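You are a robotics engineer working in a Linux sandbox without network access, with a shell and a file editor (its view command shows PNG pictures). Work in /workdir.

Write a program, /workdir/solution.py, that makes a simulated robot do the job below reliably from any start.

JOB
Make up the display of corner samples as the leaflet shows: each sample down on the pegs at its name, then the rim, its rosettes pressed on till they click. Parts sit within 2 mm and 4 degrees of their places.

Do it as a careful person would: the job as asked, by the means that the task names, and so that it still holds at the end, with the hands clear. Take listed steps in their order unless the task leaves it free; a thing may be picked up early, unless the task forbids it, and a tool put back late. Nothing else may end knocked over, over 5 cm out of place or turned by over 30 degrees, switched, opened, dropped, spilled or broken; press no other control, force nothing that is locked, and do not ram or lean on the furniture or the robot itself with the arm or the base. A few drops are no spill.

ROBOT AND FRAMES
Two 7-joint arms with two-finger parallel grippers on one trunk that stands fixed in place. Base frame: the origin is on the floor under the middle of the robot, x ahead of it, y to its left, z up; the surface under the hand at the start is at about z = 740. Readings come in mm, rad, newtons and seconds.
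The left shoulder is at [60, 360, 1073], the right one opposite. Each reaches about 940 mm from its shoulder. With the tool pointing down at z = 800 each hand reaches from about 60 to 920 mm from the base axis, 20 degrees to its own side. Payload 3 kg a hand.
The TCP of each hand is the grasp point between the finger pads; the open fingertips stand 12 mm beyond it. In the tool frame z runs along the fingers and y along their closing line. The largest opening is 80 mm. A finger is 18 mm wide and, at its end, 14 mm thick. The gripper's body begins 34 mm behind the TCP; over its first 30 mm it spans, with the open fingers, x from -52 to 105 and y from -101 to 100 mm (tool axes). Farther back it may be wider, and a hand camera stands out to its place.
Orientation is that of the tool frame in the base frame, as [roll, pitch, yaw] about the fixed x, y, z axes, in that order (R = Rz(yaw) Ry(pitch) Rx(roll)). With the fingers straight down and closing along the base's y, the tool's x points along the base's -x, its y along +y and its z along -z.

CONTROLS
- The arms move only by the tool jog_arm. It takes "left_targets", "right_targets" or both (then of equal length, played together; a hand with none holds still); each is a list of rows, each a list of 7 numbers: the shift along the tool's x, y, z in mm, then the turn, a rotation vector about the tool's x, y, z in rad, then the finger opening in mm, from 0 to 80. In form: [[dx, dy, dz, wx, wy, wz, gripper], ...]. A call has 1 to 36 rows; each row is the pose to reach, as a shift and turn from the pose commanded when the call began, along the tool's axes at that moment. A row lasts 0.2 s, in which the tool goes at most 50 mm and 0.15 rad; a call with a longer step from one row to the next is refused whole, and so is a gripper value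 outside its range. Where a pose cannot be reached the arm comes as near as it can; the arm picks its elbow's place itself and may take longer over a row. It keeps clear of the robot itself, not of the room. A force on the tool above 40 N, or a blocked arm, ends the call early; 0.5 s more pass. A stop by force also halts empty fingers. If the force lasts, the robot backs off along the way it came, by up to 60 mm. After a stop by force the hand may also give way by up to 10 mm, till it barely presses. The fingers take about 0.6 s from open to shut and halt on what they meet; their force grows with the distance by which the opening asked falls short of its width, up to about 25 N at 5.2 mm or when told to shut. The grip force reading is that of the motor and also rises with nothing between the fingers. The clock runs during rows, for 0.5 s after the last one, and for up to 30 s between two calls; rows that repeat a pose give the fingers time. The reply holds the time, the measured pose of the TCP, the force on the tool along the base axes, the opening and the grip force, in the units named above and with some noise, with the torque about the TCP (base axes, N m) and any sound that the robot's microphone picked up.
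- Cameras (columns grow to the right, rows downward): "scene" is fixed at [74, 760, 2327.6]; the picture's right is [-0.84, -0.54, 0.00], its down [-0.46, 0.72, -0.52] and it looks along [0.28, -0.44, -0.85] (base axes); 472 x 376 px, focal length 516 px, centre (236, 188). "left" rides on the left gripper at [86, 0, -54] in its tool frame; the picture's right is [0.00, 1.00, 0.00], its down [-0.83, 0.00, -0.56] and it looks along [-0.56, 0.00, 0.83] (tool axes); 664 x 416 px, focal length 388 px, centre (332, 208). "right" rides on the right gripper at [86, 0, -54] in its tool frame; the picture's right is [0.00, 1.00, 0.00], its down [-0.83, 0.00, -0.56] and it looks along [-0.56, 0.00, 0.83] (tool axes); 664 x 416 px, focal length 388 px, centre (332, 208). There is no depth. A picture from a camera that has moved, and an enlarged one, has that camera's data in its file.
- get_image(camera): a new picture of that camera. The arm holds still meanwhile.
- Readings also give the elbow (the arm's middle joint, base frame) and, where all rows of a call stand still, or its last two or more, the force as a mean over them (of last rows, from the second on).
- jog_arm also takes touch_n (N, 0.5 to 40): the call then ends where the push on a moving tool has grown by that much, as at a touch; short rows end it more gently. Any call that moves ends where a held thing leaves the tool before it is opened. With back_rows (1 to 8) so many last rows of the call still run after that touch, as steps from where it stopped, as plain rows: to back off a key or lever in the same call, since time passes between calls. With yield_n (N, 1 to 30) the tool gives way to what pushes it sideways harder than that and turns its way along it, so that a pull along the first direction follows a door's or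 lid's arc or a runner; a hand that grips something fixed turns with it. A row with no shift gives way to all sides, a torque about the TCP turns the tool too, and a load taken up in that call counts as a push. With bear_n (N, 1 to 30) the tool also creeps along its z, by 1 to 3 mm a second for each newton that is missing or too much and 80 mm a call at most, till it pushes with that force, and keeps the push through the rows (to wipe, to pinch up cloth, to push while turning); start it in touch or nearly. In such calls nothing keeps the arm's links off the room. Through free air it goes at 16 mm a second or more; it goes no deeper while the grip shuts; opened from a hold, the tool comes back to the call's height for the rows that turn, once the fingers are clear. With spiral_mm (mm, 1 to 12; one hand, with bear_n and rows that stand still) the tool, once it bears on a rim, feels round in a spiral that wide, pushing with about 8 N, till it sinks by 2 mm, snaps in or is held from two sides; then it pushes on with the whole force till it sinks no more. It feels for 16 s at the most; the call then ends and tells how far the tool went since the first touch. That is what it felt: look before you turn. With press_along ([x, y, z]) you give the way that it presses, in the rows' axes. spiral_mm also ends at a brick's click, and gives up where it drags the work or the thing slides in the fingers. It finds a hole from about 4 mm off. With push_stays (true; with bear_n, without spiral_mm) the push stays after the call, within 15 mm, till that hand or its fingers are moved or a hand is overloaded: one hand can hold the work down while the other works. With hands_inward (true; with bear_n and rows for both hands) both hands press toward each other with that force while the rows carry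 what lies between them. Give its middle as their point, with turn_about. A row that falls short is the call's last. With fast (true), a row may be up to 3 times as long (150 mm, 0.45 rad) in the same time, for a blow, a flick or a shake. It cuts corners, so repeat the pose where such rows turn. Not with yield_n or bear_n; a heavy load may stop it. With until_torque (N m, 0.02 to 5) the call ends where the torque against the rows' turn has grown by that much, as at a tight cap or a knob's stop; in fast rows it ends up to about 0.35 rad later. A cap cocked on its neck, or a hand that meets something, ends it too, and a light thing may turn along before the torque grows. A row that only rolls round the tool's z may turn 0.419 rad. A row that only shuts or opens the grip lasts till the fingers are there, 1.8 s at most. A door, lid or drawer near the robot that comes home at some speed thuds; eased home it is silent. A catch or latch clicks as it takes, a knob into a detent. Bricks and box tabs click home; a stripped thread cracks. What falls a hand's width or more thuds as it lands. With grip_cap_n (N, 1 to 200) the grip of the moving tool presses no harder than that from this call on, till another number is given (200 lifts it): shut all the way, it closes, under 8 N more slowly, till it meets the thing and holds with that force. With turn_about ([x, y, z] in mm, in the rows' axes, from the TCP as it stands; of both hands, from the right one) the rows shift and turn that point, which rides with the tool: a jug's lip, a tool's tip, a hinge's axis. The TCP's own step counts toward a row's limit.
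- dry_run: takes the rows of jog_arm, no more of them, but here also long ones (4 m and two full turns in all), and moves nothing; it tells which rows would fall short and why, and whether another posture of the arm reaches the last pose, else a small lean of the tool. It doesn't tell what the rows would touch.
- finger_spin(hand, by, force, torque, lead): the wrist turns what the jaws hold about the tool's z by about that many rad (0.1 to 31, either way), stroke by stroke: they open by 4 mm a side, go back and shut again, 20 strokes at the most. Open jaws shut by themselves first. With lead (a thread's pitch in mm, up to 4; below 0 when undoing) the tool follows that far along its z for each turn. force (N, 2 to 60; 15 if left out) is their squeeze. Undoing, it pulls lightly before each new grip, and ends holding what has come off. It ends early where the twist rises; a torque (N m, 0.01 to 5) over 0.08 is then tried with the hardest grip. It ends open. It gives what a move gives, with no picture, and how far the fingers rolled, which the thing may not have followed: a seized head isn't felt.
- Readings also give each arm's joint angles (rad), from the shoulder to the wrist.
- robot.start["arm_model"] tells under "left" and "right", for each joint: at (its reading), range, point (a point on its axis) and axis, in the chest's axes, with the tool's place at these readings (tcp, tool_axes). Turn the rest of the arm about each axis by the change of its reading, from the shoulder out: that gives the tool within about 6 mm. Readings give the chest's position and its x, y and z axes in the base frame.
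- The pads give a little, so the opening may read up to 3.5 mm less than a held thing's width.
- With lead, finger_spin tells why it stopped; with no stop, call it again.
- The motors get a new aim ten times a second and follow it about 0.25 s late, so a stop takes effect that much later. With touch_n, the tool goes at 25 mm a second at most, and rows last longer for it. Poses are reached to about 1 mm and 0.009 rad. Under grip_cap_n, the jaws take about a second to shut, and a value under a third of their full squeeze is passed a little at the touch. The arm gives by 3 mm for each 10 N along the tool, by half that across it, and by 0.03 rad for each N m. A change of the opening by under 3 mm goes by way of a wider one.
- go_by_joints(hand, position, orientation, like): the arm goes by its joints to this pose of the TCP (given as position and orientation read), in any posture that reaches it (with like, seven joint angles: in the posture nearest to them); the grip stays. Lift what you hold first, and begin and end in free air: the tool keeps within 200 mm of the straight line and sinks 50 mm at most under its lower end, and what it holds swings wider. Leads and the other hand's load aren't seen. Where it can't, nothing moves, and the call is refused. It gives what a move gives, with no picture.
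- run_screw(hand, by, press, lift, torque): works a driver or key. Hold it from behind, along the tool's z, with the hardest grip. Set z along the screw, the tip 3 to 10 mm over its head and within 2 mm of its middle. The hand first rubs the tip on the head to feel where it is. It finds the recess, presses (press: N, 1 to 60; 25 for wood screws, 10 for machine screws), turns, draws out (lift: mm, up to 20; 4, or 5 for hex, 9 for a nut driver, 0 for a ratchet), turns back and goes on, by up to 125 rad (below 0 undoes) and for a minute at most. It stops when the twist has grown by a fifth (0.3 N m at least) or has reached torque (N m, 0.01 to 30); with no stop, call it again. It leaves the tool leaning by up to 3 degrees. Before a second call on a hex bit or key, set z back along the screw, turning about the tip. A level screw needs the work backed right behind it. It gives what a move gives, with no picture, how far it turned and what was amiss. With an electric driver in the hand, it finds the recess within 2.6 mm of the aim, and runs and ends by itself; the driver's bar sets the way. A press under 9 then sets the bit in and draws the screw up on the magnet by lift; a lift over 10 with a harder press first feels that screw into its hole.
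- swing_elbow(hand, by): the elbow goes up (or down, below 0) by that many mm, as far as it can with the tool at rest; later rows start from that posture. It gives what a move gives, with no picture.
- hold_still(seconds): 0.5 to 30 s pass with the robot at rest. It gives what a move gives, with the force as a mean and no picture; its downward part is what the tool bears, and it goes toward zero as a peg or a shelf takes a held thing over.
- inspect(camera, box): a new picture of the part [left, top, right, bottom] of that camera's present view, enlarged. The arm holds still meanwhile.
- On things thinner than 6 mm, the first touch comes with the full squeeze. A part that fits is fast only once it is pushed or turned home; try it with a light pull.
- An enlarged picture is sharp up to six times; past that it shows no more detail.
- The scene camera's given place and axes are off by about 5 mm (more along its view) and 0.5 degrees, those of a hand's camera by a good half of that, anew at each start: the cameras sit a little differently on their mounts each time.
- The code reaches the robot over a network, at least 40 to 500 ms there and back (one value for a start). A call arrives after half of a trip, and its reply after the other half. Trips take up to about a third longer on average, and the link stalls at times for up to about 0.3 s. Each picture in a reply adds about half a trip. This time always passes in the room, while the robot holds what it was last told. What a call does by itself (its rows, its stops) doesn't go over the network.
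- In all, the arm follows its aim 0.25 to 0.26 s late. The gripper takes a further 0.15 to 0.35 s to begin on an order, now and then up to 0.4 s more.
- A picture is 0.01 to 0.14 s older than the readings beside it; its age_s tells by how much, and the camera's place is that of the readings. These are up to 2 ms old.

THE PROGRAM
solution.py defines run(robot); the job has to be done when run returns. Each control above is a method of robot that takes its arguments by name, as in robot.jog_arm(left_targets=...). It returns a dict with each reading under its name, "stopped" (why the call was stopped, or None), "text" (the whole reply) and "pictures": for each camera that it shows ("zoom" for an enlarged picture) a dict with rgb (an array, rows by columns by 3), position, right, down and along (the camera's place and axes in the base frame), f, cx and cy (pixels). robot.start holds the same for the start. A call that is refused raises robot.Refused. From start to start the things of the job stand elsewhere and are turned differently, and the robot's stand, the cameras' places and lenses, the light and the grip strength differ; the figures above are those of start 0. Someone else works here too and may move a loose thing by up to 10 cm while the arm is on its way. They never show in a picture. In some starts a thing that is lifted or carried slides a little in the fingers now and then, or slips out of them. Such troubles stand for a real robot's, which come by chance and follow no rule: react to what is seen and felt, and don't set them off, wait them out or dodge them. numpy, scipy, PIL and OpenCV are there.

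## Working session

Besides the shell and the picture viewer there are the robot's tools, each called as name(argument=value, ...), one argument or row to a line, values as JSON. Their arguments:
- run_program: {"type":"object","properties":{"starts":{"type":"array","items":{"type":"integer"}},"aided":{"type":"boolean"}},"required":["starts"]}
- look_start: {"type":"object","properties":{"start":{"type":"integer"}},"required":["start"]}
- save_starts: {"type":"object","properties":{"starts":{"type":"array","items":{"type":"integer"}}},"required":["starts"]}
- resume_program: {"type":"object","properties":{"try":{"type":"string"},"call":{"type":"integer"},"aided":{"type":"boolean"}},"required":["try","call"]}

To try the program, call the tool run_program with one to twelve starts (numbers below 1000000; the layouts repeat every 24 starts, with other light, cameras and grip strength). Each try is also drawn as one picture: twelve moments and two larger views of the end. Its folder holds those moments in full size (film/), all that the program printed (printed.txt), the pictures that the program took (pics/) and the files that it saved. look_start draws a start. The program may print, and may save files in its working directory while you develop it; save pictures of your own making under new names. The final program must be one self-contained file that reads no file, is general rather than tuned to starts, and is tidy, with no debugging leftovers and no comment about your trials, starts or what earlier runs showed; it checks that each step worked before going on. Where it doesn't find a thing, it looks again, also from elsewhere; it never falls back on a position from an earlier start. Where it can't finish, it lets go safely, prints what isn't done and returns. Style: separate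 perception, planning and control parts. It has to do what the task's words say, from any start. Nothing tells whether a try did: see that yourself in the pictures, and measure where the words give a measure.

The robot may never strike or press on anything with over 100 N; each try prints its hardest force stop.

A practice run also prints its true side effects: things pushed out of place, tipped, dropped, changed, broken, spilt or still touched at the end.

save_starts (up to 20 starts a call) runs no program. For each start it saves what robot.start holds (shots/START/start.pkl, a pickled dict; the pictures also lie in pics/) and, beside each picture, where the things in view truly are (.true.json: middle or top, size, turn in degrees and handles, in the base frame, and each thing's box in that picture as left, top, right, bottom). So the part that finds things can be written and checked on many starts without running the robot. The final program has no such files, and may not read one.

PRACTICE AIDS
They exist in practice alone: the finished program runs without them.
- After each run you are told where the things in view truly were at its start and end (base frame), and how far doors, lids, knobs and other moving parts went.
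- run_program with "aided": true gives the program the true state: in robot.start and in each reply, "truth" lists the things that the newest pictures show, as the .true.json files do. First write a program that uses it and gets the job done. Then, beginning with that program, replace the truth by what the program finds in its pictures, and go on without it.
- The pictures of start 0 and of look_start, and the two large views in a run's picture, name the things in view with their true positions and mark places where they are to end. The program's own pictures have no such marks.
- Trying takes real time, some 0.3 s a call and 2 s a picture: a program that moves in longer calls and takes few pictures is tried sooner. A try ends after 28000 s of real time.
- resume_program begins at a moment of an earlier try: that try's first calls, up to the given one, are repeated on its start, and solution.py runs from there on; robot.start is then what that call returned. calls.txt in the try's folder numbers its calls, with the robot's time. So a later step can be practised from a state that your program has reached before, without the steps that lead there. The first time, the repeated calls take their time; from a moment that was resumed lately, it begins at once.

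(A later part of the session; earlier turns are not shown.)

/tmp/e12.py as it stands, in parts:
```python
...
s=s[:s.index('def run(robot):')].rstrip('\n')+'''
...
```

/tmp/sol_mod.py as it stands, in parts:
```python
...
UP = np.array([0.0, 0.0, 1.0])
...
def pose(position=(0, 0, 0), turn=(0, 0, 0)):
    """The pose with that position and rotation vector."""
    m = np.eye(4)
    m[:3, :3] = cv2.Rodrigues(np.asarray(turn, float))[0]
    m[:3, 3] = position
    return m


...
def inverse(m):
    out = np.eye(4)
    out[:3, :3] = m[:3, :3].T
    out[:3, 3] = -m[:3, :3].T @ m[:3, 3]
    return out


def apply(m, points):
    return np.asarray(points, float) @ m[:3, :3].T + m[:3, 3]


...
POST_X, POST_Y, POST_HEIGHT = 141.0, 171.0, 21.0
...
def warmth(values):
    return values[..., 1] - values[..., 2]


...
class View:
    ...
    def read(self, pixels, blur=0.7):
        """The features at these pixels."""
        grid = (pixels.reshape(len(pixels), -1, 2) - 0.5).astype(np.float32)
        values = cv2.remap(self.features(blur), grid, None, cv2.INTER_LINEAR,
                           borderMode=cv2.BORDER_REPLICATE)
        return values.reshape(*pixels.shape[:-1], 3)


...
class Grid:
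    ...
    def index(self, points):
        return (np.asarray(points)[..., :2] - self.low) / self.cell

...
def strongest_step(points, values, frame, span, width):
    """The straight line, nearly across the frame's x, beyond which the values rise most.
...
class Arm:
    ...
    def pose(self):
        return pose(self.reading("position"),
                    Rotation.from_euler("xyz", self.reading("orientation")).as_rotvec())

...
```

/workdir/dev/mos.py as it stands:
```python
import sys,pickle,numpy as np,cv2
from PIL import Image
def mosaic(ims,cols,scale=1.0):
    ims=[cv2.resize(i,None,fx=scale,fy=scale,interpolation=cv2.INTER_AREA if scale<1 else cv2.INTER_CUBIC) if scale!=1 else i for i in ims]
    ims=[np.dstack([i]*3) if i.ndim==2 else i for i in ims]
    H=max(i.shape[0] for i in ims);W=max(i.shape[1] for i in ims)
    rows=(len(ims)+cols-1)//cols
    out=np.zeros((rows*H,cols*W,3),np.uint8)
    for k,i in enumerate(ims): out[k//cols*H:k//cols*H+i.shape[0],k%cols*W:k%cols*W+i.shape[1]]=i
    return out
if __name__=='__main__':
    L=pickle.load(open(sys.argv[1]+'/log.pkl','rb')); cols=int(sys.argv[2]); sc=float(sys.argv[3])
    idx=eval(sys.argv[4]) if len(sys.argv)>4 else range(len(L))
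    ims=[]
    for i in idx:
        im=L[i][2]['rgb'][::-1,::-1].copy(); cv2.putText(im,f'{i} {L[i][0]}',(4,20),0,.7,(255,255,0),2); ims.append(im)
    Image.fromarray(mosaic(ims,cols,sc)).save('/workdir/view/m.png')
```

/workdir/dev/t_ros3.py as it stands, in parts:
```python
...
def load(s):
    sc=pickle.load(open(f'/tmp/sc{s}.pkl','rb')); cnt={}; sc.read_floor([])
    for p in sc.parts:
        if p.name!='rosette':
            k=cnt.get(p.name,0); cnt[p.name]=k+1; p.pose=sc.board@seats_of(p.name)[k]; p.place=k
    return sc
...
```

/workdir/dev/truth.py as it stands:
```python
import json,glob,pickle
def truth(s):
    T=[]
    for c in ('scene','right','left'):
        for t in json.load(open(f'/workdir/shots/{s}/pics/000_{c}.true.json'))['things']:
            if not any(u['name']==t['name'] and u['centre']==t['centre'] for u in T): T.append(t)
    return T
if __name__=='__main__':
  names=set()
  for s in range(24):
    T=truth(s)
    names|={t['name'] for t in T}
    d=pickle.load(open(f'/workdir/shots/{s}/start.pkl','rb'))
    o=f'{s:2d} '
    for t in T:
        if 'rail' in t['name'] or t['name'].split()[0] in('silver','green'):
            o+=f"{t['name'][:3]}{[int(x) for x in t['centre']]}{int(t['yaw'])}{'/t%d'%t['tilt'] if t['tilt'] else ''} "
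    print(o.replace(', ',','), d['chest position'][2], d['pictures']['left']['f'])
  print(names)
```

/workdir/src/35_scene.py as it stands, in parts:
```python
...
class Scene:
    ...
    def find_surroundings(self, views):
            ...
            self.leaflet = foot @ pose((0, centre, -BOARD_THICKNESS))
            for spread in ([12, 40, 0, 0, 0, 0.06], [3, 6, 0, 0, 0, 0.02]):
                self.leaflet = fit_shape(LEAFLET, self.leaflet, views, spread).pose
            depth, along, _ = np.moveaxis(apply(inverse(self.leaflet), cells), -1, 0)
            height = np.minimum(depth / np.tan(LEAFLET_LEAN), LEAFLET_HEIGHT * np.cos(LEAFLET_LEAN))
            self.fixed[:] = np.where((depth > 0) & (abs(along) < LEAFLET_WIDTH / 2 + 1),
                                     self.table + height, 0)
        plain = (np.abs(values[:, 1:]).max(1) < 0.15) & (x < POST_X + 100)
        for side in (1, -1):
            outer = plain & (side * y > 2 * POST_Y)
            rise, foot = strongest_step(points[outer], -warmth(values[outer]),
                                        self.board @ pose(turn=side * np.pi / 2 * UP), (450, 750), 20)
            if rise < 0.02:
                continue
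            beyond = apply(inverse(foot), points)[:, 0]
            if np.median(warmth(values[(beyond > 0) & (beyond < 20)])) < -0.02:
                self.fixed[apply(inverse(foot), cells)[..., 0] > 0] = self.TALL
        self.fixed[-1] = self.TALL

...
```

```bash
cd /workdir; cat src/60_job.py
```

```text
# ======================================================================================
# Control: the job
# ======================================================================================

TABLE_Z = 740.0
HOVER = 42.0              # how far above a grip the hand stops for a last look
CARRY_HEIGHT = {"sample": 71.0, "short": 58.0, "long": 58.0, "rosette": 57.0}       # over the table
# Where each camera looks, in the board's frame with y toward its own side:
# (x, y, distance, yaw, pitch), angles in degrees.
CALIBRATION_LOOKS = ((0, 110, 430, 0, 15), (-15, 45, 210, 45, 0), (-15, 45, 250, -90, 22), (-50, 45, 190, -150, 0))
SURVEY_LOOKS = ((-255, 150, 400, 0, 20), (-15, 380, 400, 0, 20), (195, 330, 330, 0, 0))
SEARCH_SPOTS = ((-260, 110), (-260, 400), (-60, 420), (90, 420), (230, 350), (60, 110), (-90, 110))
REVIEW_SPOTS = ((-75, -95), (75, -95), (75, 95), (-75, 95))

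# How far above its seat a part first meets its pegs or posts, and from where on it may be let go.
PIN_HEIGHT = {"sample": PEG_HEIGHT, "short": POST_HEIGHT, "long": POST_HEIGHT, "rosette": POST_HEIGHT - RAIL_HEIGHT}
ON_ITS_PINS = {"sample": 3.0, "short": 19.5, "long": 13.0, "rosette": 3.0}
HANGING = 3.5             # a part caught on a pin or a lap stands higher than this


def report(trouble):
    print(f"{type(trouble).__name__}: {trouble}.")


class Job:
    def __init__(self, robot):
        self.link = Link(robot)
        self.arms = {side: Arm(self.link, side) for side in SIDES}
        self.active = None        # the arm that is not at rest
        self.scene = self.planner = None

    # ---- moving about

    def rest(self, arm):
        home = tool_pose((400, 380 * SIDE_SIGN[arm.side], 1060), 0)
        if self.planner:
            self.travel(arm, home)
        else:
            arm.swing(home)
        self.active = None

    def use(self, side):
        """Gives that arm, with the other one out of its way."""
        if self.active not in (None, side):
            self.rest(self.arms[self.active])
        self.active = side
        return self.arms[side]

    def way_to(self, point):
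        return np.linalg.norm(point - self.arms[self.active or "right"].pose[:3, 3])

    def check_load(self, arm):
        if arm.load and arm.gap < GRIPS[kind_of(arm.load.part.name)].width - 5:
            part, where = arm.load.part, arm.pose @ arm.load.where
            part.pose = arm.load = None
            raise Setback(f"{title(part)} slipped out of the fingers", apply(where, part.shape.middle))

    def check_move(self, arm, reply):
        """Makes sure that nothing was met or lost on a move."""
        self.check_load(arm)
        if reply["stopped"]:
            raise Setback(f"the {arm.side} arm was stopped: {reply['stopped']}")

    def lift(self, arm, height):
        self.check_move(arm, arm.move(raised(arm.pose, height), step=10, rest=2))

    def travel(self, arm, goal, opening=None):
        """Goes to the goal by a free route. A goal that gives trouble is shunned from then on."""
        way = self.planner.route(arm.side, arm.pose, goal, max(arm.gap, opening or 0), arm.load)
        try:
            if way is None:
                raise Setback(f"the {arm.side} arm finds no free way")
            for end, straight in ((way[0], True), *((tool, False) for tool in way[1:]), (goal, True)):
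                shift, turn = arm.miss(end)
                if shift > 2 or turn > 0.02:
                    self.check_move(arm, arm.move(end, step=14, rest=3) if straight else arm.swing(end))
            shift, turn = arm.miss(goal)
            if shift > 15 or turn > 0.15:
                raise Setback(f"the {arm.side} arm falls short of its goal")
        except Setback as trouble:
            arm.reach.missed += [goal] * (trouble.point is None)
            raise
        if opening is not None and opening != arm.opening:
            arm.set_fingers(opening)

    def settle(self, arm, target, points, tolerance):
        """Brings the tool to a pose close by, so that these points on it are within the tolerance."""
        miss = arm.align(target, points, tolerance)
        self.check_load(arm)
        if miss > 3:
            raise Setback(f"the {arm.side} arm can't take up its pose")

    # ---- looking

    def look_at(self, aims, distance, side=None):
        """Views of the aims, each a point and a yaw: by the given arm if it can, else by the other."""
        views = []
        for point, yaw in aims:
            arms = sorted(self.arms.values(), key=lambda arm: (arm.side != side, abs(arm.reach.shoulder[1] - point[1])))
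            for arm in arms:
                tool = self.planner.lookout(arm.side, arm.camera.mount, point, distance, yaw)
                if tool is not None:
                    self.travel(self.use(arm.side), tool)
                    views.append(arm.look())
                    break
        return views

    def study(self, part, side=None, yaw=0.0):
        """Two close views of a part from two sides; of a rail, one of each end."""
        points = [part.middle] * 2
        if part.name in RAIL_LENGTH:
            points = sorted(apply(part.pose, press_points(part.name)), key=self.way_to)
        return self.look_at(zip(points, (yaw + 50 * DEG, yaw - 50 * DEG)), 200, side)

    def glance(self, arm, board, x, y, distance, yaw, pitch):
        """A view from high up, or from as near there as the arm gets, for use before the scene is known."""
        sign = SIDE_SIGN[arm.side]
        tool = look_pose(arm.camera.mount, apply(board, (x, sign * y, 0)), distance,
                         yaw_of(board) + sign * yaw * DEG, pitch * DEG)
        with suppress(Setback):
            arm.swing(arm.reach.drawn_in(tool))
        self.link.call("hold_still", seconds=0.5)
        return arm.look()

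    def locate_board(self):
        arm = self.use("right")
        for x, y in ((660, 110), (660, 300), (520, 50), (760, 0)):
            view = self.glance(arm, pose(TABLE_Z * UP), x, y, 430, 0, 15)
            fit = find_board([view], TABLE_Z + BOARD_THICKNESS)
            if fit.quality > 0.45 and fit.seen > 1000:
                return fit.pose
        raise Stop("the display board is not to be seen")

    def survey(self):
        """Calibrates the cameras on the board, and finds everything on the table."""
        self.rest(self.arms["left"])
        board, close, wide = self.locate_board(), [], []
        for side in reversed(SIDES):
            arm, pairs = self.use(side), []
            for look in CALIBRATION_LOOKS:
                close.append(self.glance(arm, board, *look))
                self.link.call("hold_still", seconds=0.5)
                pairs.append((arm.pose, close[-1].stated))
            stated = camera_from(pairs)
            arm.camera.mount, arm.camera.shift = stated.mount, stated.shift
            wide += [close[-len(pairs)]] + [self.glance(arm, board, *look) for look in SURVEY_LOOKS]
        self.rest(arm)
        for view in close:
            view.update()
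        self.scene = Scene(calibrate(close, board))
        for view in wide:
            view.update()
        self.scene.find_surroundings(wide)
        self.scene.update(wide, FAINT)
        self.planner = Planner(self.scene, {side: arm.reach for side, arm in self.arms.items()})

    def find_missing(self, near=None):
        """Looks round the point and then, while a part is missing, over the table from several sides."""
        scene = self.scene
        if near is not None:
            point = np.r_[near[:2], scene.table]
            scene.update(self.look_at([(point, -40 * DEG), (point, 40 * DEG)], 310))
        for yaw, most_misfit in ((-50, CLEAR), (50, CLEAR), (0, FAINT)):
            for side in sorted(SIDES, key=lambda side: -self.missing_toward(side)):
                if scene.missing():
                    sign = SIDE_SIGN[side]
                    points = apply(scene.board, [(x, sign * y, 0) for x, y in SEARCH_SPOTS])
                    scene.update(self.look_at([(point, sign * yaw * DEG) for point in points], 300, side), most_misfit)

    def missing_toward(self, side):
        """How many fewer parts are known on that side of the board than on the other."""
        return -sum(np.sign(part.middle[1] - self.scene.board[1, 3]) for part in self.scene.known()) * SIDE_SIGN[side]

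    # ---- taking a part up

    def measure(self, part, views, slack):
        point = part.middle
        if not self.scene.refit(part, views, slack):
            raise Setback(f"{title(part)} is not where it was", point)
        self.scene.read_floor(views)

    def approach(self, wanted):
        """Brings a hand over the next part to be moved, measuring it on the way. Gives the move."""
        studied, doubtful, views = None, None, []
        for _ in range(8):
            move = self.planner.next_move(wanted)
            part = move.part if move else wanted
            plain = move and part is not doubtful and part.name in SLOTS and tilt_of(part.pose) < 0.02
            if part is not studied and not plain:
                views = self.study(part, move.pick.side, tool_yaw(move.pick.tool)) if move else self.study(part)
                self.measure(part, views, 7.0)
                studied = part
                continue
            if move is None:
                raise Setback(f"there is no way to take {title(part)}", part.middle)
            arm, pick, before = self.use(move.pick.side), move.pick, part.pose
            self.travel(arm, raised(pick.tool, HOVER), pick.opening)
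            view = arm.look()
            if not self.scene.check(part, part.pose, [view]):
                if part is not studied:
                    doubtful = part
                    continue
                self.measure(part, [view], 10.0)
                if not self.scene.check(part, part.pose, views):
                    views = []
            views = [view, *views] if part is studied else [view]
            self.measure(part, views, 3.0)
            if pick.follow(part, before):
                return move
            studied, doubtful = part if views[1:] else None, part
        raise Setback(f"the place of {title(part)} stays unclear", part.middle)

    def take(self, arm, move):
        part, pick = move.part, move.pick
        self.settle(arm, raised(pick.tool, 24), [(0, 0, 0)], 0.6 if pick.cost > 4 else 1.2)
        arm.lower(arm.above(pick.tool), touch=5)
        if arm.above(pick.tool) > 3 or arm.miss(pick.tool)[0] > 5:
            self.planner.failed.append(pick.tool)
            raise Setback(f"the hand met something beside {title(part)}", part.middle)
        arm.set_fingers(0)
        if not -5 < arm.gap - GRIPS[kind_of(part.name)].width < 7:
            self.planner.failed.append(pick.tool)
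            arm.set_fingers(pick.opening)
            raise Setback(f"the fingers missed {title(part)}", part.middle)
        where = centred_between_pads(inverse(arm.pose) @ pick.stance, pick.hold)
        arm.load = Load(part, pick.hold, where, where)
        self.planner.forget_grips(part)
        self.lift(arm, self.scene.table + CARRY_HEIGHT[kind_of(part.name)] - part.pose[2, 3])
        if part.name != "rosette":      # it may have drooped, and would then sweep others along
            self.fit_in_hand(arm, arm.look())
        if move.place is not None and arm.load.has_slipped():
            raise Setback(f"{title(part)} has slid in the fingers")

    def fit_in_hand(self, arm, view):
        """Measures how the part sits between the pads. Tells whether it was seen well."""
        load = arm.load
        if load.part.name == "rosette":
            column, row = view.project(apply(view.tool @ load.where, load.part.shape.middle))
            left, top = np.clip((column - 110, row - 69), 0, view.size - (220, 138)).astype(int).tolist()
            view = arm.look([left, top, left + 220, top + 138])
        fit = held_fit(load.part.name, load.hold.spot @ pose(10 * UP), load.where, load.gripped, view)
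        if fit.quality > LEAST_QUALITY:
            load.where = inverse(view.tool) @ fit.pose
        return fit.quality > LEAST_QUALITY

    # ---- putting it down

    def let_go(self, arm, where):
        """Opens the fingers as far as there is room, and lifts them clear of the part."""
        part, gap = arm.load.part, round(arm.gap)
        room = Room(self.scene, [part])
        opening = next((gap + play for play in (14, 9) if room.hand_fits(raised(arm.pose, 2), gap + play, 1)), gap + 5)
        part.pose, arm.load = where, None
        arm.ease()
        arm.set_fingers(opening)
        self.lift(arm, self.scene.board[2, 3] + HOVER - min(where[2, 3], self.scene.board[2, 3]))

    def put_down_pose(self, arm, target):
        tool = self.planner.put_down(arm.side, arm.load, target)
        if tool is None:
            raise Setback(f"{title(arm.load.part)} can't be set aside there")
        return tool

    def set_aside(self, arm, target):
        part = arm.load.part
        self.travel(arm, raised(self.put_down_pose(arm, target), CARRY_HEIGHT[kind_of(part.name)]))
        self.fit_in_hand(arm, arm.look())
        tool = self.put_down_pose(arm, target)
        self.check_move(arm, arm.move(raised(tool, 24), step=12, rest=2))
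        arm.lower(arm.above(tool) + 1, touch=4)
        self.check_load(arm)
        where = arm.pose @ arm.load.where
        if arm.above(tool) > 9:
            self.scene.mark_taken(part.shape, where)
            raise Setback(f"something lies where {title(part)} was to be set aside")
        self.let_go(arm, flat_pose(*where[:2, 3], self.scene.table, yaw_of(where)))

    def lower(self, arm, move):
        """Lowers the held part onto its pegs or posts. Gives how far above its seat it stops."""
        part, kind = move.part, kind_of(move.part.name)
        self.travel(arm, raised(move.target @ inverse(arm.load.where), CARRY_HEIGHT[kind] - BOARD_THICKNESS))
        view = arm.look()
        if not self.fit_in_hand(arm, view) or arm.load.has_slipped():
            raise Setback(f"{title(part)} sits askew in the fingers")
        held = world_hulls(part.shape, view.tool @ arm.load.where)
        move.target = self.scene.follow_board([view], apply(move.target, part.shape.middle), held) @ move.target
        tool = move.target @ inverse(arm.load.where)
        early = move.target[2, 3] - self.scene.seat(part.name, move.place)[2, 3]
        home = raised(tool, -early)
        self.settle(arm, raised(home, PIN_HEIGHT[kind] + 4), apply(arm.load.where, holes_of(part.name)), 0.55)
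        arm.lower(arm.above(tool) + (early < 2), touch=5)
        if early < 2 and ON_ITS_PINS[kind] < arm.above(home) < PIN_HEIGHT[kind] + 2.5:
            arm.feel_in(5)
        self.check_load(arm)
        return arm.above(home)

    def snap_on(self, arm, height):
        """Presses the held rosette, which is that far above its seat, home. Tells whether it has clicked."""
        arm.move(raised(arm.pose, -height - 7), step=1, touch_n=24)
        self.check_load(arm)
        return "snap" in self.link.heard

    def seat(self, arm, move):
        part = move.part
        for _ in range(4):
            self.link.heard = ""
            height = self.lower(arm, move)
            if self.snap_on(arm, height) if part.name == "rosette" else height < ON_ITS_PINS[kind_of(part.name)]:
                self.let_go(arm, self.scene.seat(part.name, move.place))
                if part.name in RAIL_LENGTH or not self.sits(part, move.place, [arm.look()]):
                    self.secure(part, move.place)
                return
            self.lift(arm, 24)
        raise Setback(f"{title(part)} does not go onto its place")

    def press(self, point, force):
        """Presses the point down with the shut fingertips, rubbing where it hangs. Gives how high it stays."""
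        found = self.planner.press_pose(point, self.active)
        if found is None:
            return np.nan
        arm, tool = self.use(found[0]), found[1]
        self.travel(arm, raised(tool, HOVER), opening=0)
        self.settle(arm, raised(tool, 24), [(0, 0, TIP_BEYOND)], 1.0)
        arm.lower(arm.above(tool) + Arm.GIVE * force, touch=force)
        for _ in range(2):
            if arm.above(tool) > HANGING:
                arm.feel_in(force - 2)
        height = arm.above(tool)
        self.lift(arm, HOVER - height)
        return height

    def sits(self, part, place, views, tolerance=1.8):
        """Whether the views show the part down in that place. If so, it is noted as seated."""
        seat = self.scene.seat(part.name, place)
        fit = views and self.scene.check(part, seat, views)
        corners = np.vstack([box_corners(b) for b in part.shape.boxes])
        if not fit or fit.quality < LEAST_QUALITY or np.linalg.norm(
                apply(fit.pose, corners) - apply(seat, corners), axis=1).max() > tolerance:
            return False
        part.pose, part.place = seat, place
        return True

    def secure(self, part, place):
        """Makes sure that the part is down in its place, and presses it down if it may hang on the way.

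        A part that is felt to be down, and is seen near its place, can only be on its pins.
        """
        for pressing in (part.name in RAIL_LENGTH, True, True):
            part.pose = self.scene.seat(part.name, place)
            points = sorted(apply(part.pose, press_points(part.name)), key=self.way_to) if pressing else []
            heights = np.array([self.press(point, 25 if part.name == "rosette" else 10) for point in points])
            views = self.study(part, self.active, tool_yaw(self.arms[self.active].pose))
            self.scene.follow_board(views, part.middle, world_hulls(part.shape, part.pose))
            felt_down = pressing and all(heights < HANGING)
            if not any(heights > HANGING) and self.sits(part, place, views, 4.0 if felt_down else 1.8):
                return
            middle = part.middle
            self.measure(part, views, 7.0)
            if np.linalg.norm((part.middle - middle)[:2]) > 6:
                break
        raise Setback(f"{title(part)} does not sit in its place")

    # ---- the whole job

    def recover(self, setback):
        """Empties the hands, and brings the picture of the scene up to date."""
        if self.active:
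            arm = self.arms[self.active]
            if arm.pose[2, 3] < self.scene.table + 70:
                self.lift(arm, self.scene.table + 75 - arm.pose[2, 3])
            self.check_load(arm)
            if arm.load:
                arm.load.part.pose = arm.pose @ arm.load.where
                target = self.planner.refuge(arm.side, arm.load)
                if target is None:
                    raise Setback(f"there is no room to put {title(arm.load.part)} down")
                self.set_aside(arm, target)
            elif arm.opening < 20:
                arm.set_fingers(40)
        if setback.point is not None:
            self.find_missing(setback.point)

    def install(self, name):
        """Seats a part of that name, first setting aside what is in the way."""
        loose = [part for part in self.scene.parts if part.name == name and part.place is None]
        setback, setbacks = None, 0
        for _ in range(24):
            try:
                if setback:
                    self.recover(setback)
                    setback = None
                if all(part.pose is None for part in loose):
                    self.find_missing()
                part = min(loose, key=self.planner.difficulty) if loose[1:] else loose[0]
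                if part.pose is None:
                    raise Stop(f"{title(part)} is not to be found")
                move = self.approach(part)
                arm = self.arms[move.pick.side]
                self.take(arm, move)
                if move.place is None:
                    self.set_aside(arm, move.target)
                else:
                    self.seat(arm, move)
                    return
            except Setback as trouble:
                report(trouble)
                trouble.point = trouble.point if trouble.point is not None or not setback else setback.point
                setback, setbacks = trouble, setbacks + 1
                if setbacks > 9:
                    break
        raise Stop(f"{title(loose[0])} could not be seated")

    def review(self):
        """Looks the board over. A part that is no longer down in its place counts as loose again."""
        scene = self.scene
        points = apply(scene.board, [(x, y, 0) for x, y in REVIEW_SPOTS])
        views = self.look_at([(point, 0.0) for point in points], 270)
        scene.follow_board(views, scene.board[:3, 3])
        for part in scene.parts:
            place, part.place = part.place, None
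            if place is not None and not self.sits(part, place, best_views(part.shape, part.pose, views)):
                try:
                    self.secure(part, place)
                except Setback as trouble:
                    report(trouble)
                    self.recover(trouble)

    def make_up(self, parts):
        """Seats these parts in their order, till a look over the board shows all of them down."""
        for _ in range(4):
            for part in parts:
                while part.place is None:
                    self.install(part.name)
            try:
                self.review()
                if all(part.place is not None for part in parts):
                    return
            except Setback as trouble:
                report(trouble)
        raise Stop("the parts can't be made sure of in their places")

    def work(self):
        self.survey()
        self.make_up([part for part in self.scene.parts if part.name in SLOTS])
        self.make_up(self.scene.parts)

    def finish(self):
        """Lets go safely and takes the hands away."""
        if self.planner is None or self.active is None:
            return
        arm = self.arms[self.active]
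        for _ in range(3):
            try:
                self.recover(Setback("the end"))
                return self.rest(arm)
            except Setback as trouble:
                report(trouble)
        if arm.load:
            arm.move(raised(arm.pose, self.scene.table - arm.pose[2, 3]), step=4, touch_n=4)
            arm.set_fingers(arm.gap + 14)
        arm.move(raised(arm.pose, 100), step=10, touch_n=15)

    def undone(self):
        """In words, what is left to do."""
        if self.scene is None:
            return "all of it"
        loose = [title(part) for part in self.scene.parts if part.place is None]
        return ", ".join(loose) or "the last look over the board"


def run(robot):
    job = Job(robot)
    try:
        job.work()
        outcome = "The display is made up."
    except Exception as trouble:      # whatever ends the job, the hands must let go safely
        report(trouble)
        outcome = f"Not done: {job.undone()}."
    with suppress(Setback):
        job.finish()
    print(outcome)
```

```bash
cd /workdir; cat dev/t_wall3.py; cat dev/t_wall.py; cat dev/scene_of.py; cat dev/lib.py | head -80
```

```text
from lib import *
import warnings; warnings.simplefilter('ignore')
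D={**pickle.load(open('/tmp/wall0.pkl','rb')),**pickle.load(open('/tmp/wall1.pkl','rb'))}
for r,(b,points,values) in sorted(D.items()):
    x,y,_=apply(inverse(b),points).T; plain=(np.abs(values[:,1:]).max(1)<.15)&(x<POST_X+100); line=r[4:].replace('start','')
    for side in (-1,1):
        o=plain&(side*y>2*POST_Y); fr=b@pose(turn=side*np.pi/2*UP); line+=' |'
        for f,w in ((values[o,0],8),(-warmth(values[o]),20),(values[o,0]-2*warmth(values[o]),8)):
            rise,foot=strongest_step(points[o],f,fr,(450,750),w)
            line+=f' {rise:.2f}@{abs((inverse(b)@foot)[1,3]):.0f}' if foot is not None else ' -'
        if foot is not None:
            be=apply(inverse(foot),points)[:,0]; m=(be>0)&(be<20); line+=f' w{np.median(warmth(values[m])):.2f} p{plain[m].sum()/max((x[m]<POST_X+100).sum(),1):.1f}'
    print(line.replace('0.','.'))
from lib import *
from scene_of import states
import os
def wide(r):
    lg=L(r)[:15]; V=[]
    for t,s,p,x in lg:
        if 'jpg' in p: p['rgb']=cv2.imdecode(p['jpg'],1)
        V.append(View(p,Camera(**x['cam']),x['gap']))
    st=states(r); return st[min(st)]['board'],V
def walls(sc):
    x=int(sc.board[0,3]-sc.grid.low[0]); t=sc.fixed[x]>=sc.TALL; y=sc.grid.low[1]+np.arange(len(t))-sc.board[1,3]
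    return [int(y[t&(y<0)].max()) if (t&(y<0)).any() else None,int(y[t&(y>0)].min()) if (t&(y>0)).any() else None]
RUNS=[r for r in sorted(os.listdir('/workdir/runs')) if r[:3]>='026' and os.path.exists(f'/workdir/runs/{r}/states.pkl') and os.path.exists(f'/workdir/runs/{r}/log.pkl')]
if __name__=='__main__':
    ims=[]
    for r in sys.argv[1:]:
        b,V=wide(r); W=[V[i] for i in (1,5,6,7,8,12,13,14)]; sc=Scene(b); sc.find_surroundings(W); print(r,walls(sc),sc.table_colour)
        ims+=[np.uint8(V[i].rgb) for i in (6,7)]
    save(np.vstack([np.hstack(ims[k:k+2]) for k in range(0,len(ims),2)]))
from lib import *
RUN={1:'019_start1',3:'019_start3',8:'019_start8',9:'022_start9',10:'022_start10',11:'022_start11',12:'022_start12',13:'023_start13',14:'023_start14',15:'023_start15',17:'023_start17',23:'023_start23'}
def states(r): return pickle.load(open(f'/workdir/runs/{r}/states.pkl','rb'))
def scene_of(r):
    V=views(r); st=states(r); b=st[min(st)]['board']; W=[V[i] for i in (1,5,6,7,8,12,13,14)]
    sc=Scene(b); sc.find_surroundings(W); sc.update(W,FAINT); return sc
def scene_at(r,n,base=None):
    st=states(r); k=max(k for k in st if k<=n); s=st[k]
    sc=base or scene_of(r); sc.board=s['board']
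    for p,(_,w,pl) in zip(sc.parts,s['parts']): p.pose,p.place=w,pl
    sc.floor=cv2.imdecode(s['floor'],-1).astype(np.float32); sc.floor[sc.floor>=2000]=np.inf; sc.read_floor([]); return sc
if __name__=='__main__':
  for s in map(int,sys.argv[1:]):
    sc=scene_of(RUN[s]); pickle.dump(sc,open(f'/tmp/sc{s}.pkl','wb')); print(s,[p.name for p in sc.missing()],flush=True)
import sys,glob,pickle,time,json
src=''.join(open(f).read() for f in sorted(glob.glob('/workdir/src/[0-9]*.py')))
open('/tmp/sol_mod.py','w').write(src); sys.path.insert(0,'/tmp')
from sol_mod import *
import sol_mod as S
from PIL import Image
from mos import mosaic
from truth import truth
np.set_printoptions(precision=2,suppress=True,linewidth=190)
def save(im,n='m'): Image.fromarray(im).save(f'/workdir/view/{n}.png')
def L(r): return pickle.load(open(f'/workdir/runs/{r}/log.pkl','rb'))
ALIAS={'brown':'walnut','purple':'plum','beige':'pine'}
def tpose(t):
    n=t['name'].split()[0]; n=ALIAS.get(n,n); c=np.array(t['centre']); y=t['yaw']*DEG
    if 'sample' in t['name']:
        return n,flat_pose(c[0],c[1],t['foot_top_z'][0] if not t['tilt'] else c[2]-9,y)@pose((-42.5,-42.5,0))
    if 'rail' in t['name']: return n,flat_pose(c[0],c[1],c[2]-7,y)
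    return 'rosette',flat_pose(c[0],c[1],c[2]-7,0)
def tool_of(st,h):
    m=np.eye(4); m[:3,:3]=Rotation.from_euler('xyz',st[h+'_orientation']).as_matrix(); m[:3,3]=st[h+'_position']; return m
def draw(view,items,k=2,hulls=(),crop=None):
    im=cv2.resize(np.clip(view.rgb,0,255).astype(np.uint8),None,fx=k,fy=k,interpolation=cv2.INTER_CUBIC)
    for sh,w,*lab in items:
        s=EdgeScan(view,sh,w,hulls,2)
        if not s.count: continue
        pl,wo=s.match(np.zeros(s.count),max(.8,.4*np.median(s.scale)))
        for p,q in zip(s.pixels,wo): cv2.circle(im,tuple(np.rint((p*k-.5)*16).astype(int)),14,(0,255,0) if q>.4 else (255,0,0),-1,cv2.LINE_AA,4)
    im=im[::-1,::-1].copy()
    for sh,w,*lab in items:
        if lab: cv2.putText(im,lab[0],tuple(((view.size-view.project(apply(w,sh.middle)))*k).astype(int)),0,.3+.1*k,(255,255,0),1,cv2.LINE_AA)
    return im
def views(r):
    out=[]
    for t,s,p,x in L(r):
        if 'jpg' in p: p['rgb']=cv2.imdecode(p['jpg'],1)
        v=View(p,Camera(**x['cam']),x['gap']); v.tag=t; v.n=len(out); out.append(v)
    return out
def resid(shape,where,vs,key,hulls=(),reach=1.5):
    G={}
    for v in vs:
        s=EdgeScan(v,shape,where,hulls,reach)
        if not s.count: continue
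        pl,wo=s.match(np.zeros(s.count),max(.8,.6*np.median(s.scale)))
        rate=s.shift_rate()@where[:3,:3]
        idx=[np.flatnonzero((shape.points==q).all(1))[0] for q in s.local]
        for i,q,p,w,r,o in zip(idx,s.local,pl,wo,rate,s.outline):
            n=unit(shape.normals[i].sum(0)); k=key(q,shape.tangents[i],o)
            sg=np.sign(r@n) if abs(r@n)>.15*np.linalg.norm(r) else 0
            if k and w>.3 and sg: G.setdefault(k,[]).append(p*sg/np.linalg.norm(r))
    for k in sorted(G): print('   ',k,len(G[k]),round(np.median(G[k]),2),round(np.std(G[k]),2))
```

```bash
cd /workdir; cat > dev/t_wall4.py <<'E'
from lib import *
import warnings; warnings.simplefilter('ignore')
D={**pickle.load(open('/tmp/wall0.pkl','rb')),**pickle.load(open('/tmp/wall1.pkl','rb'))}
for r,(b,points,values) in sorted(D.items()):
    x,y,_=apply(inverse(b),points).T; near=x<POST_X+100; plain=(np.abs(values[:,1:]).max(1)<.15)&near; line=r[4:].replace('start','')
    pale=values[:,0]-2*warmth(values)
    for side in (-1,1):
        o=plain&(side*y>2*POST_Y); fr=b@pose(turn=side*np.pi/2*UP); line+=' |'
        rise,foot=strongest_step(points[o],-warmth(values[o]),fr,(450,750),20)
        if foot is None: continue
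        be=apply(inverse(foot),points)[:,0]; m=near&(be>0)&(be<20); m0=plain&(be<0)&(be>-20)
        line+=f' {rise:.2f}@{abs((inverse(b)@foot)[1,3]):.0f} n{m.sum()} p{plain[m].mean():.1f} d{np.median(pale[m])-np.median(pale[m0]):.2f} a{np.median(pale[m]):.2f}'
    print(line.replace('0.','.'))
E
dev/py t_wall4.py
```

```text
9 | .06@600 n2703 p1.0 d.51 a.22 | .02@465 n1867 p.9 d.11 a.27
11 | .01@455 n3462 p1.0 d.15 a-.33 |
0 | .09@600 n2776 p1.0 d.54 a.01 | .04@732 n16 p1.0 d.08 a.04
12 | .09@601 n2730 p1.0 d.46 a-.08 | .04@618 n2550 p.0 d-.81 a-1.15
27 | .07@599 n2658 p1.0 d.32 a-.32 | .03@736 n7 p.1 d.04 a-.37
41 | .07@600 n2725 p1.0 d.58 a.15 | .03@619 n2392 p.0 d-.51 a-.85
24 | .07@601 n2810 p1.0 d.51 a.10 | .03@743 n70 p1.0 d.14 a-.16
40 | .09@601 n2721 p1.0 d.43 a-.11 | .03@619 n2458 p.0 d-.59 a-1.00
42 | .10@600 n2829 p1.0 d.53 a.12 | .03@616 n2349 p.0 d-1.25 a-1.38
44 | .07@600 n2746 p1.0 d.54 a.14 | .03@728 n6 p.8 d.03 a.00
48 | .07@600 n2776 p1.0 d.48 a.06 | .04@611 n2770 p.0 d-.88 a-1.08
49 | .09@599 n2634 p1.0 d.53 a.16 | .02@619 n2217 p.0 d-.61 a-.93
57 | .10@599 n2788 p1.0 d.57 a.07 | .02@733 n49 p1.0 d.15 a.04
68 | .09@602 n2745 p1.0 d.43 a-.10 | .05@740 n4 p1.0 d.05 a-.06
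26 | .08@600 n2781 p1.0 d.43 a-.05 | .04@743 n57 p1.0 d.04 a-.13
28 | .08@601 n2767 p1.0 d.59 a.08 | .05@738 n5 p.6 d.14 a-.18
29 | .08@600 n2664 p1.0 d.58 a.11 | .04@619 n2326 p.0 d-.34 a-.72
30 | .06@601 n2646 p1.0 d.58 a.21 | .04@459 n7729 p.3 d-.98 a-1.26
32 | .11@600 n2631 p1.0 d.52 a.21 | .03@733 n1 p1.0 d.00 a-.01
46 | .08@600 n2630 p1.0 d.68 a.24 | .05@736 n9 p.9 d.06 a-.34
73 | .09@600 n2730 p1.0 d.52 a.13 | .03@739 n11 p1.0 d.08 a.17
34 | .10@600 n2633 p1.0 d.68 a.35 | .04@728 n5 p1.0 d.24 a-.32
36 | .06@601 n2784 p1.0 d.47 a.04 | .04@604 n2753 p.0 d-1.42 a-1.45
37 | .09@599 n2862 p1.0 d.55 a.10 | .04@741 n4 p.5 d.04 a-.30
38 | .09@601 n2836 p1.0 d.51 a.10 | .03@627 n2138 p.0 d-.90 a-1.16
39 | .05@601 n2644 p1.0 d.54 a.25 | .04@722 n4 p1.0 d.10 a-.28
43 | .07@600 n2747 p1.0 d.59 a.25 | .03@740 n26 p1.0 d.11 a-.49
45 | .09@599 n2654 p1.0 d.56 a.16 | .04@620 n2220 p.0 d-.72 a-1.41
47 | .10@600 n2673 p1.0 d.45 a.08 | .03@618 n2435 p.0 d-.79 a-.94
55 | .09@601 n2758 p1.0 d.56 a.06 | .03@738 n6 p1.0 d.08 a.04
105 | .06@601 n2739 p1.0 d.52 a.11 | .03@619 n2610 p.1 d-.81 a-.81
120 | .09@600 n2783 p1.0 d.55 a.19 | .03@739 n0 pnan dnan anan
122 | .08@599 n2809 p1.0 d.56 a.07 | .05@610 n2548 p.0 d-.69 a-.66
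```

```bash
cd /workdir; cat dev/tr.sh; grep -n "not where" runs/046_start120/trace.txt | head; cat runs/045_start120/printed.txt | head -20
```

```text
#!/bin/bash
# tr.sh run from to : compact trace
awk -v a=$2 -v b=$3 '{n=substr($1,2)+0} n>=a&&n<=b' /workdir/runs/$1/trace.txt | sed -E 's/ +/ /g; s/\[ /[/g; s/; the commanded pose is now the measured one//; s/np.float64//g; s/array//g; s/-0\.( |\])/0\1/g; s/ t0.0//g' | cut -c1-${4:-200}
63:[213] RECOVER the white sample is not where it was
71:[223] RECOVER the white sample is not where it was
79:[233] RECOVER the white sample is not where it was
87:[243] RECOVER the white sample is not where it was
95:[253] RECOVER the white sample is not where it was
Setback: the pink sample is not where it was.
Setback: the white sample is not where it was.
Setback: the white sample is not where it was.
Setback: the white sample is not where it was.
Setback: the white sample is not where it was.
Setback: the white sample is not where it was.
Setback: the white sample is not where it was.
Setback: the white sample is not where it was.
Setback: the white sample is not where it was.
Setback: the white sample is not where it was.
Setback: the white sample is not where it was.
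Stop: the white sample could not be seated.
Not done: the white sample, the green sample, the walnut sample, the blue sample, the silver sample, the orange sample, the plum sample, the pine sample, the pink sample, a short rail, a short rail, a long rail, a long rail, a rosette, a rosette, a rosette, a rosette.
```

```bash
cd /workdir; python3 - <<'E'
p='src/35_scene.py'; s=open(p).read()
old=s[s.index("        for side in (1, -1):\n            outer = plain"):s.index("        self.fixed[-1] = self.TALL")]
new='''        paleness = values[:, 0] - 2 * warmth(values)
        for side in (1, -1):
            outer = plain & (side * y > 2 * POST_Y)
            rise, foot = strongest_step(points[outer], -warmth(values[outer]),
                                        self.board @ pose(turn=side * np.pi / 2 * UP), (450, 750), 20)
            if rise < 0.02:
                continue
            beyond = apply(inverse(foot), points)[:, 0]
            wall, table = (paleness[outer & (abs(beyond - middle) < 10)] for middle in (10, -10))
            if min(len(wall), len(table)) > 500 and np.median(wall) - np.median(table) > 0.2:
                self.fixed[apply(inverse(foot), cells)[..., 0] > 0] = self.TALL
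'''
open(p,'w').write(s.replace(old,new))
E
cat > dev/t_wall5.py <<'E'
from lib import *
D={**pickle.load(open('/tmp/wall0.pkl','rb')),**pickle.load(open('/tmp/wall1.pkl','rb'))}
out=[]
for r,(b,points,values) in sorted(D.items()):
    x,y,_=apply(inverse(b),points).T; plain=(np.abs(values[:,1:]).max(1)<.15)&(x<POST_X+100); line=r[4:].replace('start','')
    paleness=values[:,0]-2*warmth(values)
    for side in (-1,1):
        outer=plain&(side*y>2*POST_Y)
        rise,foot=strongest_step(points[outer],-warmth(values[outer]),b@pose(turn=side*np.pi/2*UP),(450,750),20)
        if rise<.02: continue
        beyond=apply(inverse(foot),points)[:,0]
        wall, table = (paleness[outer & (abs(beyond - middle) < 10)] for middle in (10, -10))
        if min(len(wall), len(table)) > 500: line+=f' {"RL"[side>0]}{np.median(wall) - np.median(table):.2f}'
    out.append(line.replace('0.','.'))
print(' | '.join(out))
E
dev/py t_wall5.py; sed -n 52,104p runs/046_start120/trace.txt | sed -E 's/ +/ /g; s/\[ /[/g' | cut -c1-220
```

```text
9 R.51 | 11 | 0 R.54 | 12 R.46 | 27 R.32 | 41 R.58 | 24 R.51 | 40 R.43 | 42 R.53 | 44 R.54 | 48 R.48 | 49 R.53 | 57 R.57 | 68 R.43 | 26 R.43 | 28 R.59 | 29 R.58 | 30 R.58 L.26 | 32 R.52 | 46 R.68 | 73 R.52 | 34 R.68 | 36 R.47 | 37 R.55 | 38 R.51 | 39 R.54 | 43 R.59 | 45 R.56 | 47 R.45 | 55 R.56 | 105 R.52 | 120 R.55 | 122 R.56
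[185] inhand True d [0.1 0.1 -0.1] r [-0.01, 0.02, -0.04] [0.96, 0.96] pic 43
[185] board [-0. 0.] 0.1 0.72
[188] lowered -0.1 F [-0.6 0.6 2.7] xy [0.6 -0.2] al (2, 0.49)
[191] sits red True (('[-0.1 0.4 -0. ] r[-0. -0. 0.1]', 0.95), 0.95, [44])
[195] refit pine True [-0.1 0.1 0. ] r[0. -0. -0.2] q0.73 pics [45]
[195] MOVE pine right [784.6 -345.3 750.3] y135.1 t0.0 spot [70. 9.] lean 10 open 34 off [0. 0.] c0.4 spare88 -> None [452.7 -352.5 739.3] y180.0 t0.0 t 353.8
[200] inhand True d [-0.4 -0. 1.6] r [-0.02, -1.21, 0.43] [0.86, 0.81] pic 46
[200] took gap 17.3 twist 138 q7 136 elbow [336. -352. 1250.]
[202] inhand True d [-0.5 -0.2 -0.1] r [0.02, 0.56, -0.12] [0.19, 0.32] pic 47
[209] refit white True [10.7 -10.6 -0. ] r[0. -0. -0.] q0.49 pics [48]
[213] refit white False q0.49 pics [49, 50]
[213] RECOVER the white sample is not where it was
[217] refit white True [-10.7 10.5 0. ] r[0. -0. -0.1] q0.48 pics [52, 51]
[217] refit long True [0.7 0.2 0. ] r[-0. 0. -0.1] q0.63 pics [51]
[217] refit rosette True [7. 0.9 -9.7] r[-0.2 3.3 -15.8] q0.73 pics [52, 51]
[217] refit rosette True [1.5 -1.9 0. ] r[0. -0. -0.] q0.56 pics [51]
[217] find_missing (array([801.1, -356.1, 759.3]),) [] -> [] pic 53
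[219] refit white True [10.8 -10.6 -0. ] r[-0. 0. 0.1] q0.49 pics [53]
[223] refit white False q0.51 pics [54, 55]
[223] RECOVER the white sample is not where it was
[227] refit white True [-10.8 10.6 0. ] r[0. -0. -0.1] q0.49 pics [57, 56]
[227] refit long True [0.1 0. 0. ] r[-0. 0. -0.1] q0.62 pics [56]
[227] refit rosette True [-0.1 -0.2 0.3] r[1.1 -0.5 16.5] q0.76 pics [57, 56]
[227] refit rosette True [-0.2 1.3 -0. ] r[-0. 0. -0.] q0.53 pics [56]
[227] find_missing (array([801.2, -356.1, 759.3]),) [] -> [] pic 58
[229] refit white True [10.6 -10.5 -0. ] r[-0. 0. 0.1] q0.49 pics [58]
[233] refit white False q0.51 pics [59, 60]
[233] RECOVER the white sample is not where it was
[237] refit white True [-10.5 10.4 0. ] r[0. -0. -0.1] q0.48 pics [61, 62]
[237] refit long True [-0.2 -0.1 -0. ] r[-0. 0. 0.] q0.62 pics [61]
[237] refit rosette True [-0.1 0.1 0.6] r[0.4 -1.1 -0.1] q0.74 pics [62, 61]
[237] refit rosette True [0.1 -1.2 0. ] r[0. -0. -0.] q0.57 pics [61]
[237] find_missing (array([800.9, -356. , 759.3]),) [] -> [] pic 63
[239] refit white True [10.6 -10.2 -0. ] r[-0. 0. 0.1] q0.49 pics [63]
[243] refit white False q0.50 pics [64, 65]
[243] RECOVER the white sample is not where it was
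[247] refit white True [-10.4 10.3 0. ] r[0. -0. 0.] q0.47 pics [66, 67]
[247] refit long True [0.3 -0.2 0. ] r[0. -0. 0.] q0.64 pics [66]
[247] refit rosette True [0.1 0. 0. ] r[-0. 0. 0.] q0.75 pics [67, 66]
[247] refit rosette True [0. 1.3 0. ] r[-0. 0. -0.] q0.55 pics [66]
[247] find_missing (array([801. , -355.8, 759.3]),) [] -> [] pic 68
[249] refit white True [10.6 -10.4 -0. ] r[-0. 0. -0.] q0.49 pics [68]
[253] refit white False q0.52 pics [69, 70]
[253] RECOVER the white sample is not where it was
[257] refit white True [-10.7 10.3 0. ] r[0. -0. 0.] q0.48 pics [71, 72]
[257] refit long True [-0. 0.1 -0. ] r[-0. 0. -0.] q0.63 pics [71]
[257] refit rosette True [-0.1 -0.1 -0.2] r[-0.2 0.4 -16. ] q0.77 pics [72, 71]
[257] refit rosette True [0.2 -0.9 -0. ] r[0. -0. -0.] q0.57 pics [71]
[257] find_missing (array([801.1, -355.9, 759.3]),) [] -> [] pic 73
[259] refit white True [0.3 0.3 0. ] r[-0. 0. -0.1] q0.47 pics [73]
[259] MOVE white right [830.3 -345.3 750.3] y135.0 t0.0 spot [70. 9.] lean 10 open 34 off [0. 0.] c0.4 spare60 -> 0 [720.2 -53. 753.8] y-135.0 t0.0 t 478.6
[264] inhand True d [-0.5 -0.1 0.6] r [0.05, -0.11, 0.0] [0.22, 0.28] pic 74
[264] took gap 17.1 twist 137 q7 136 elbow [358. -352. 1210.]
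```

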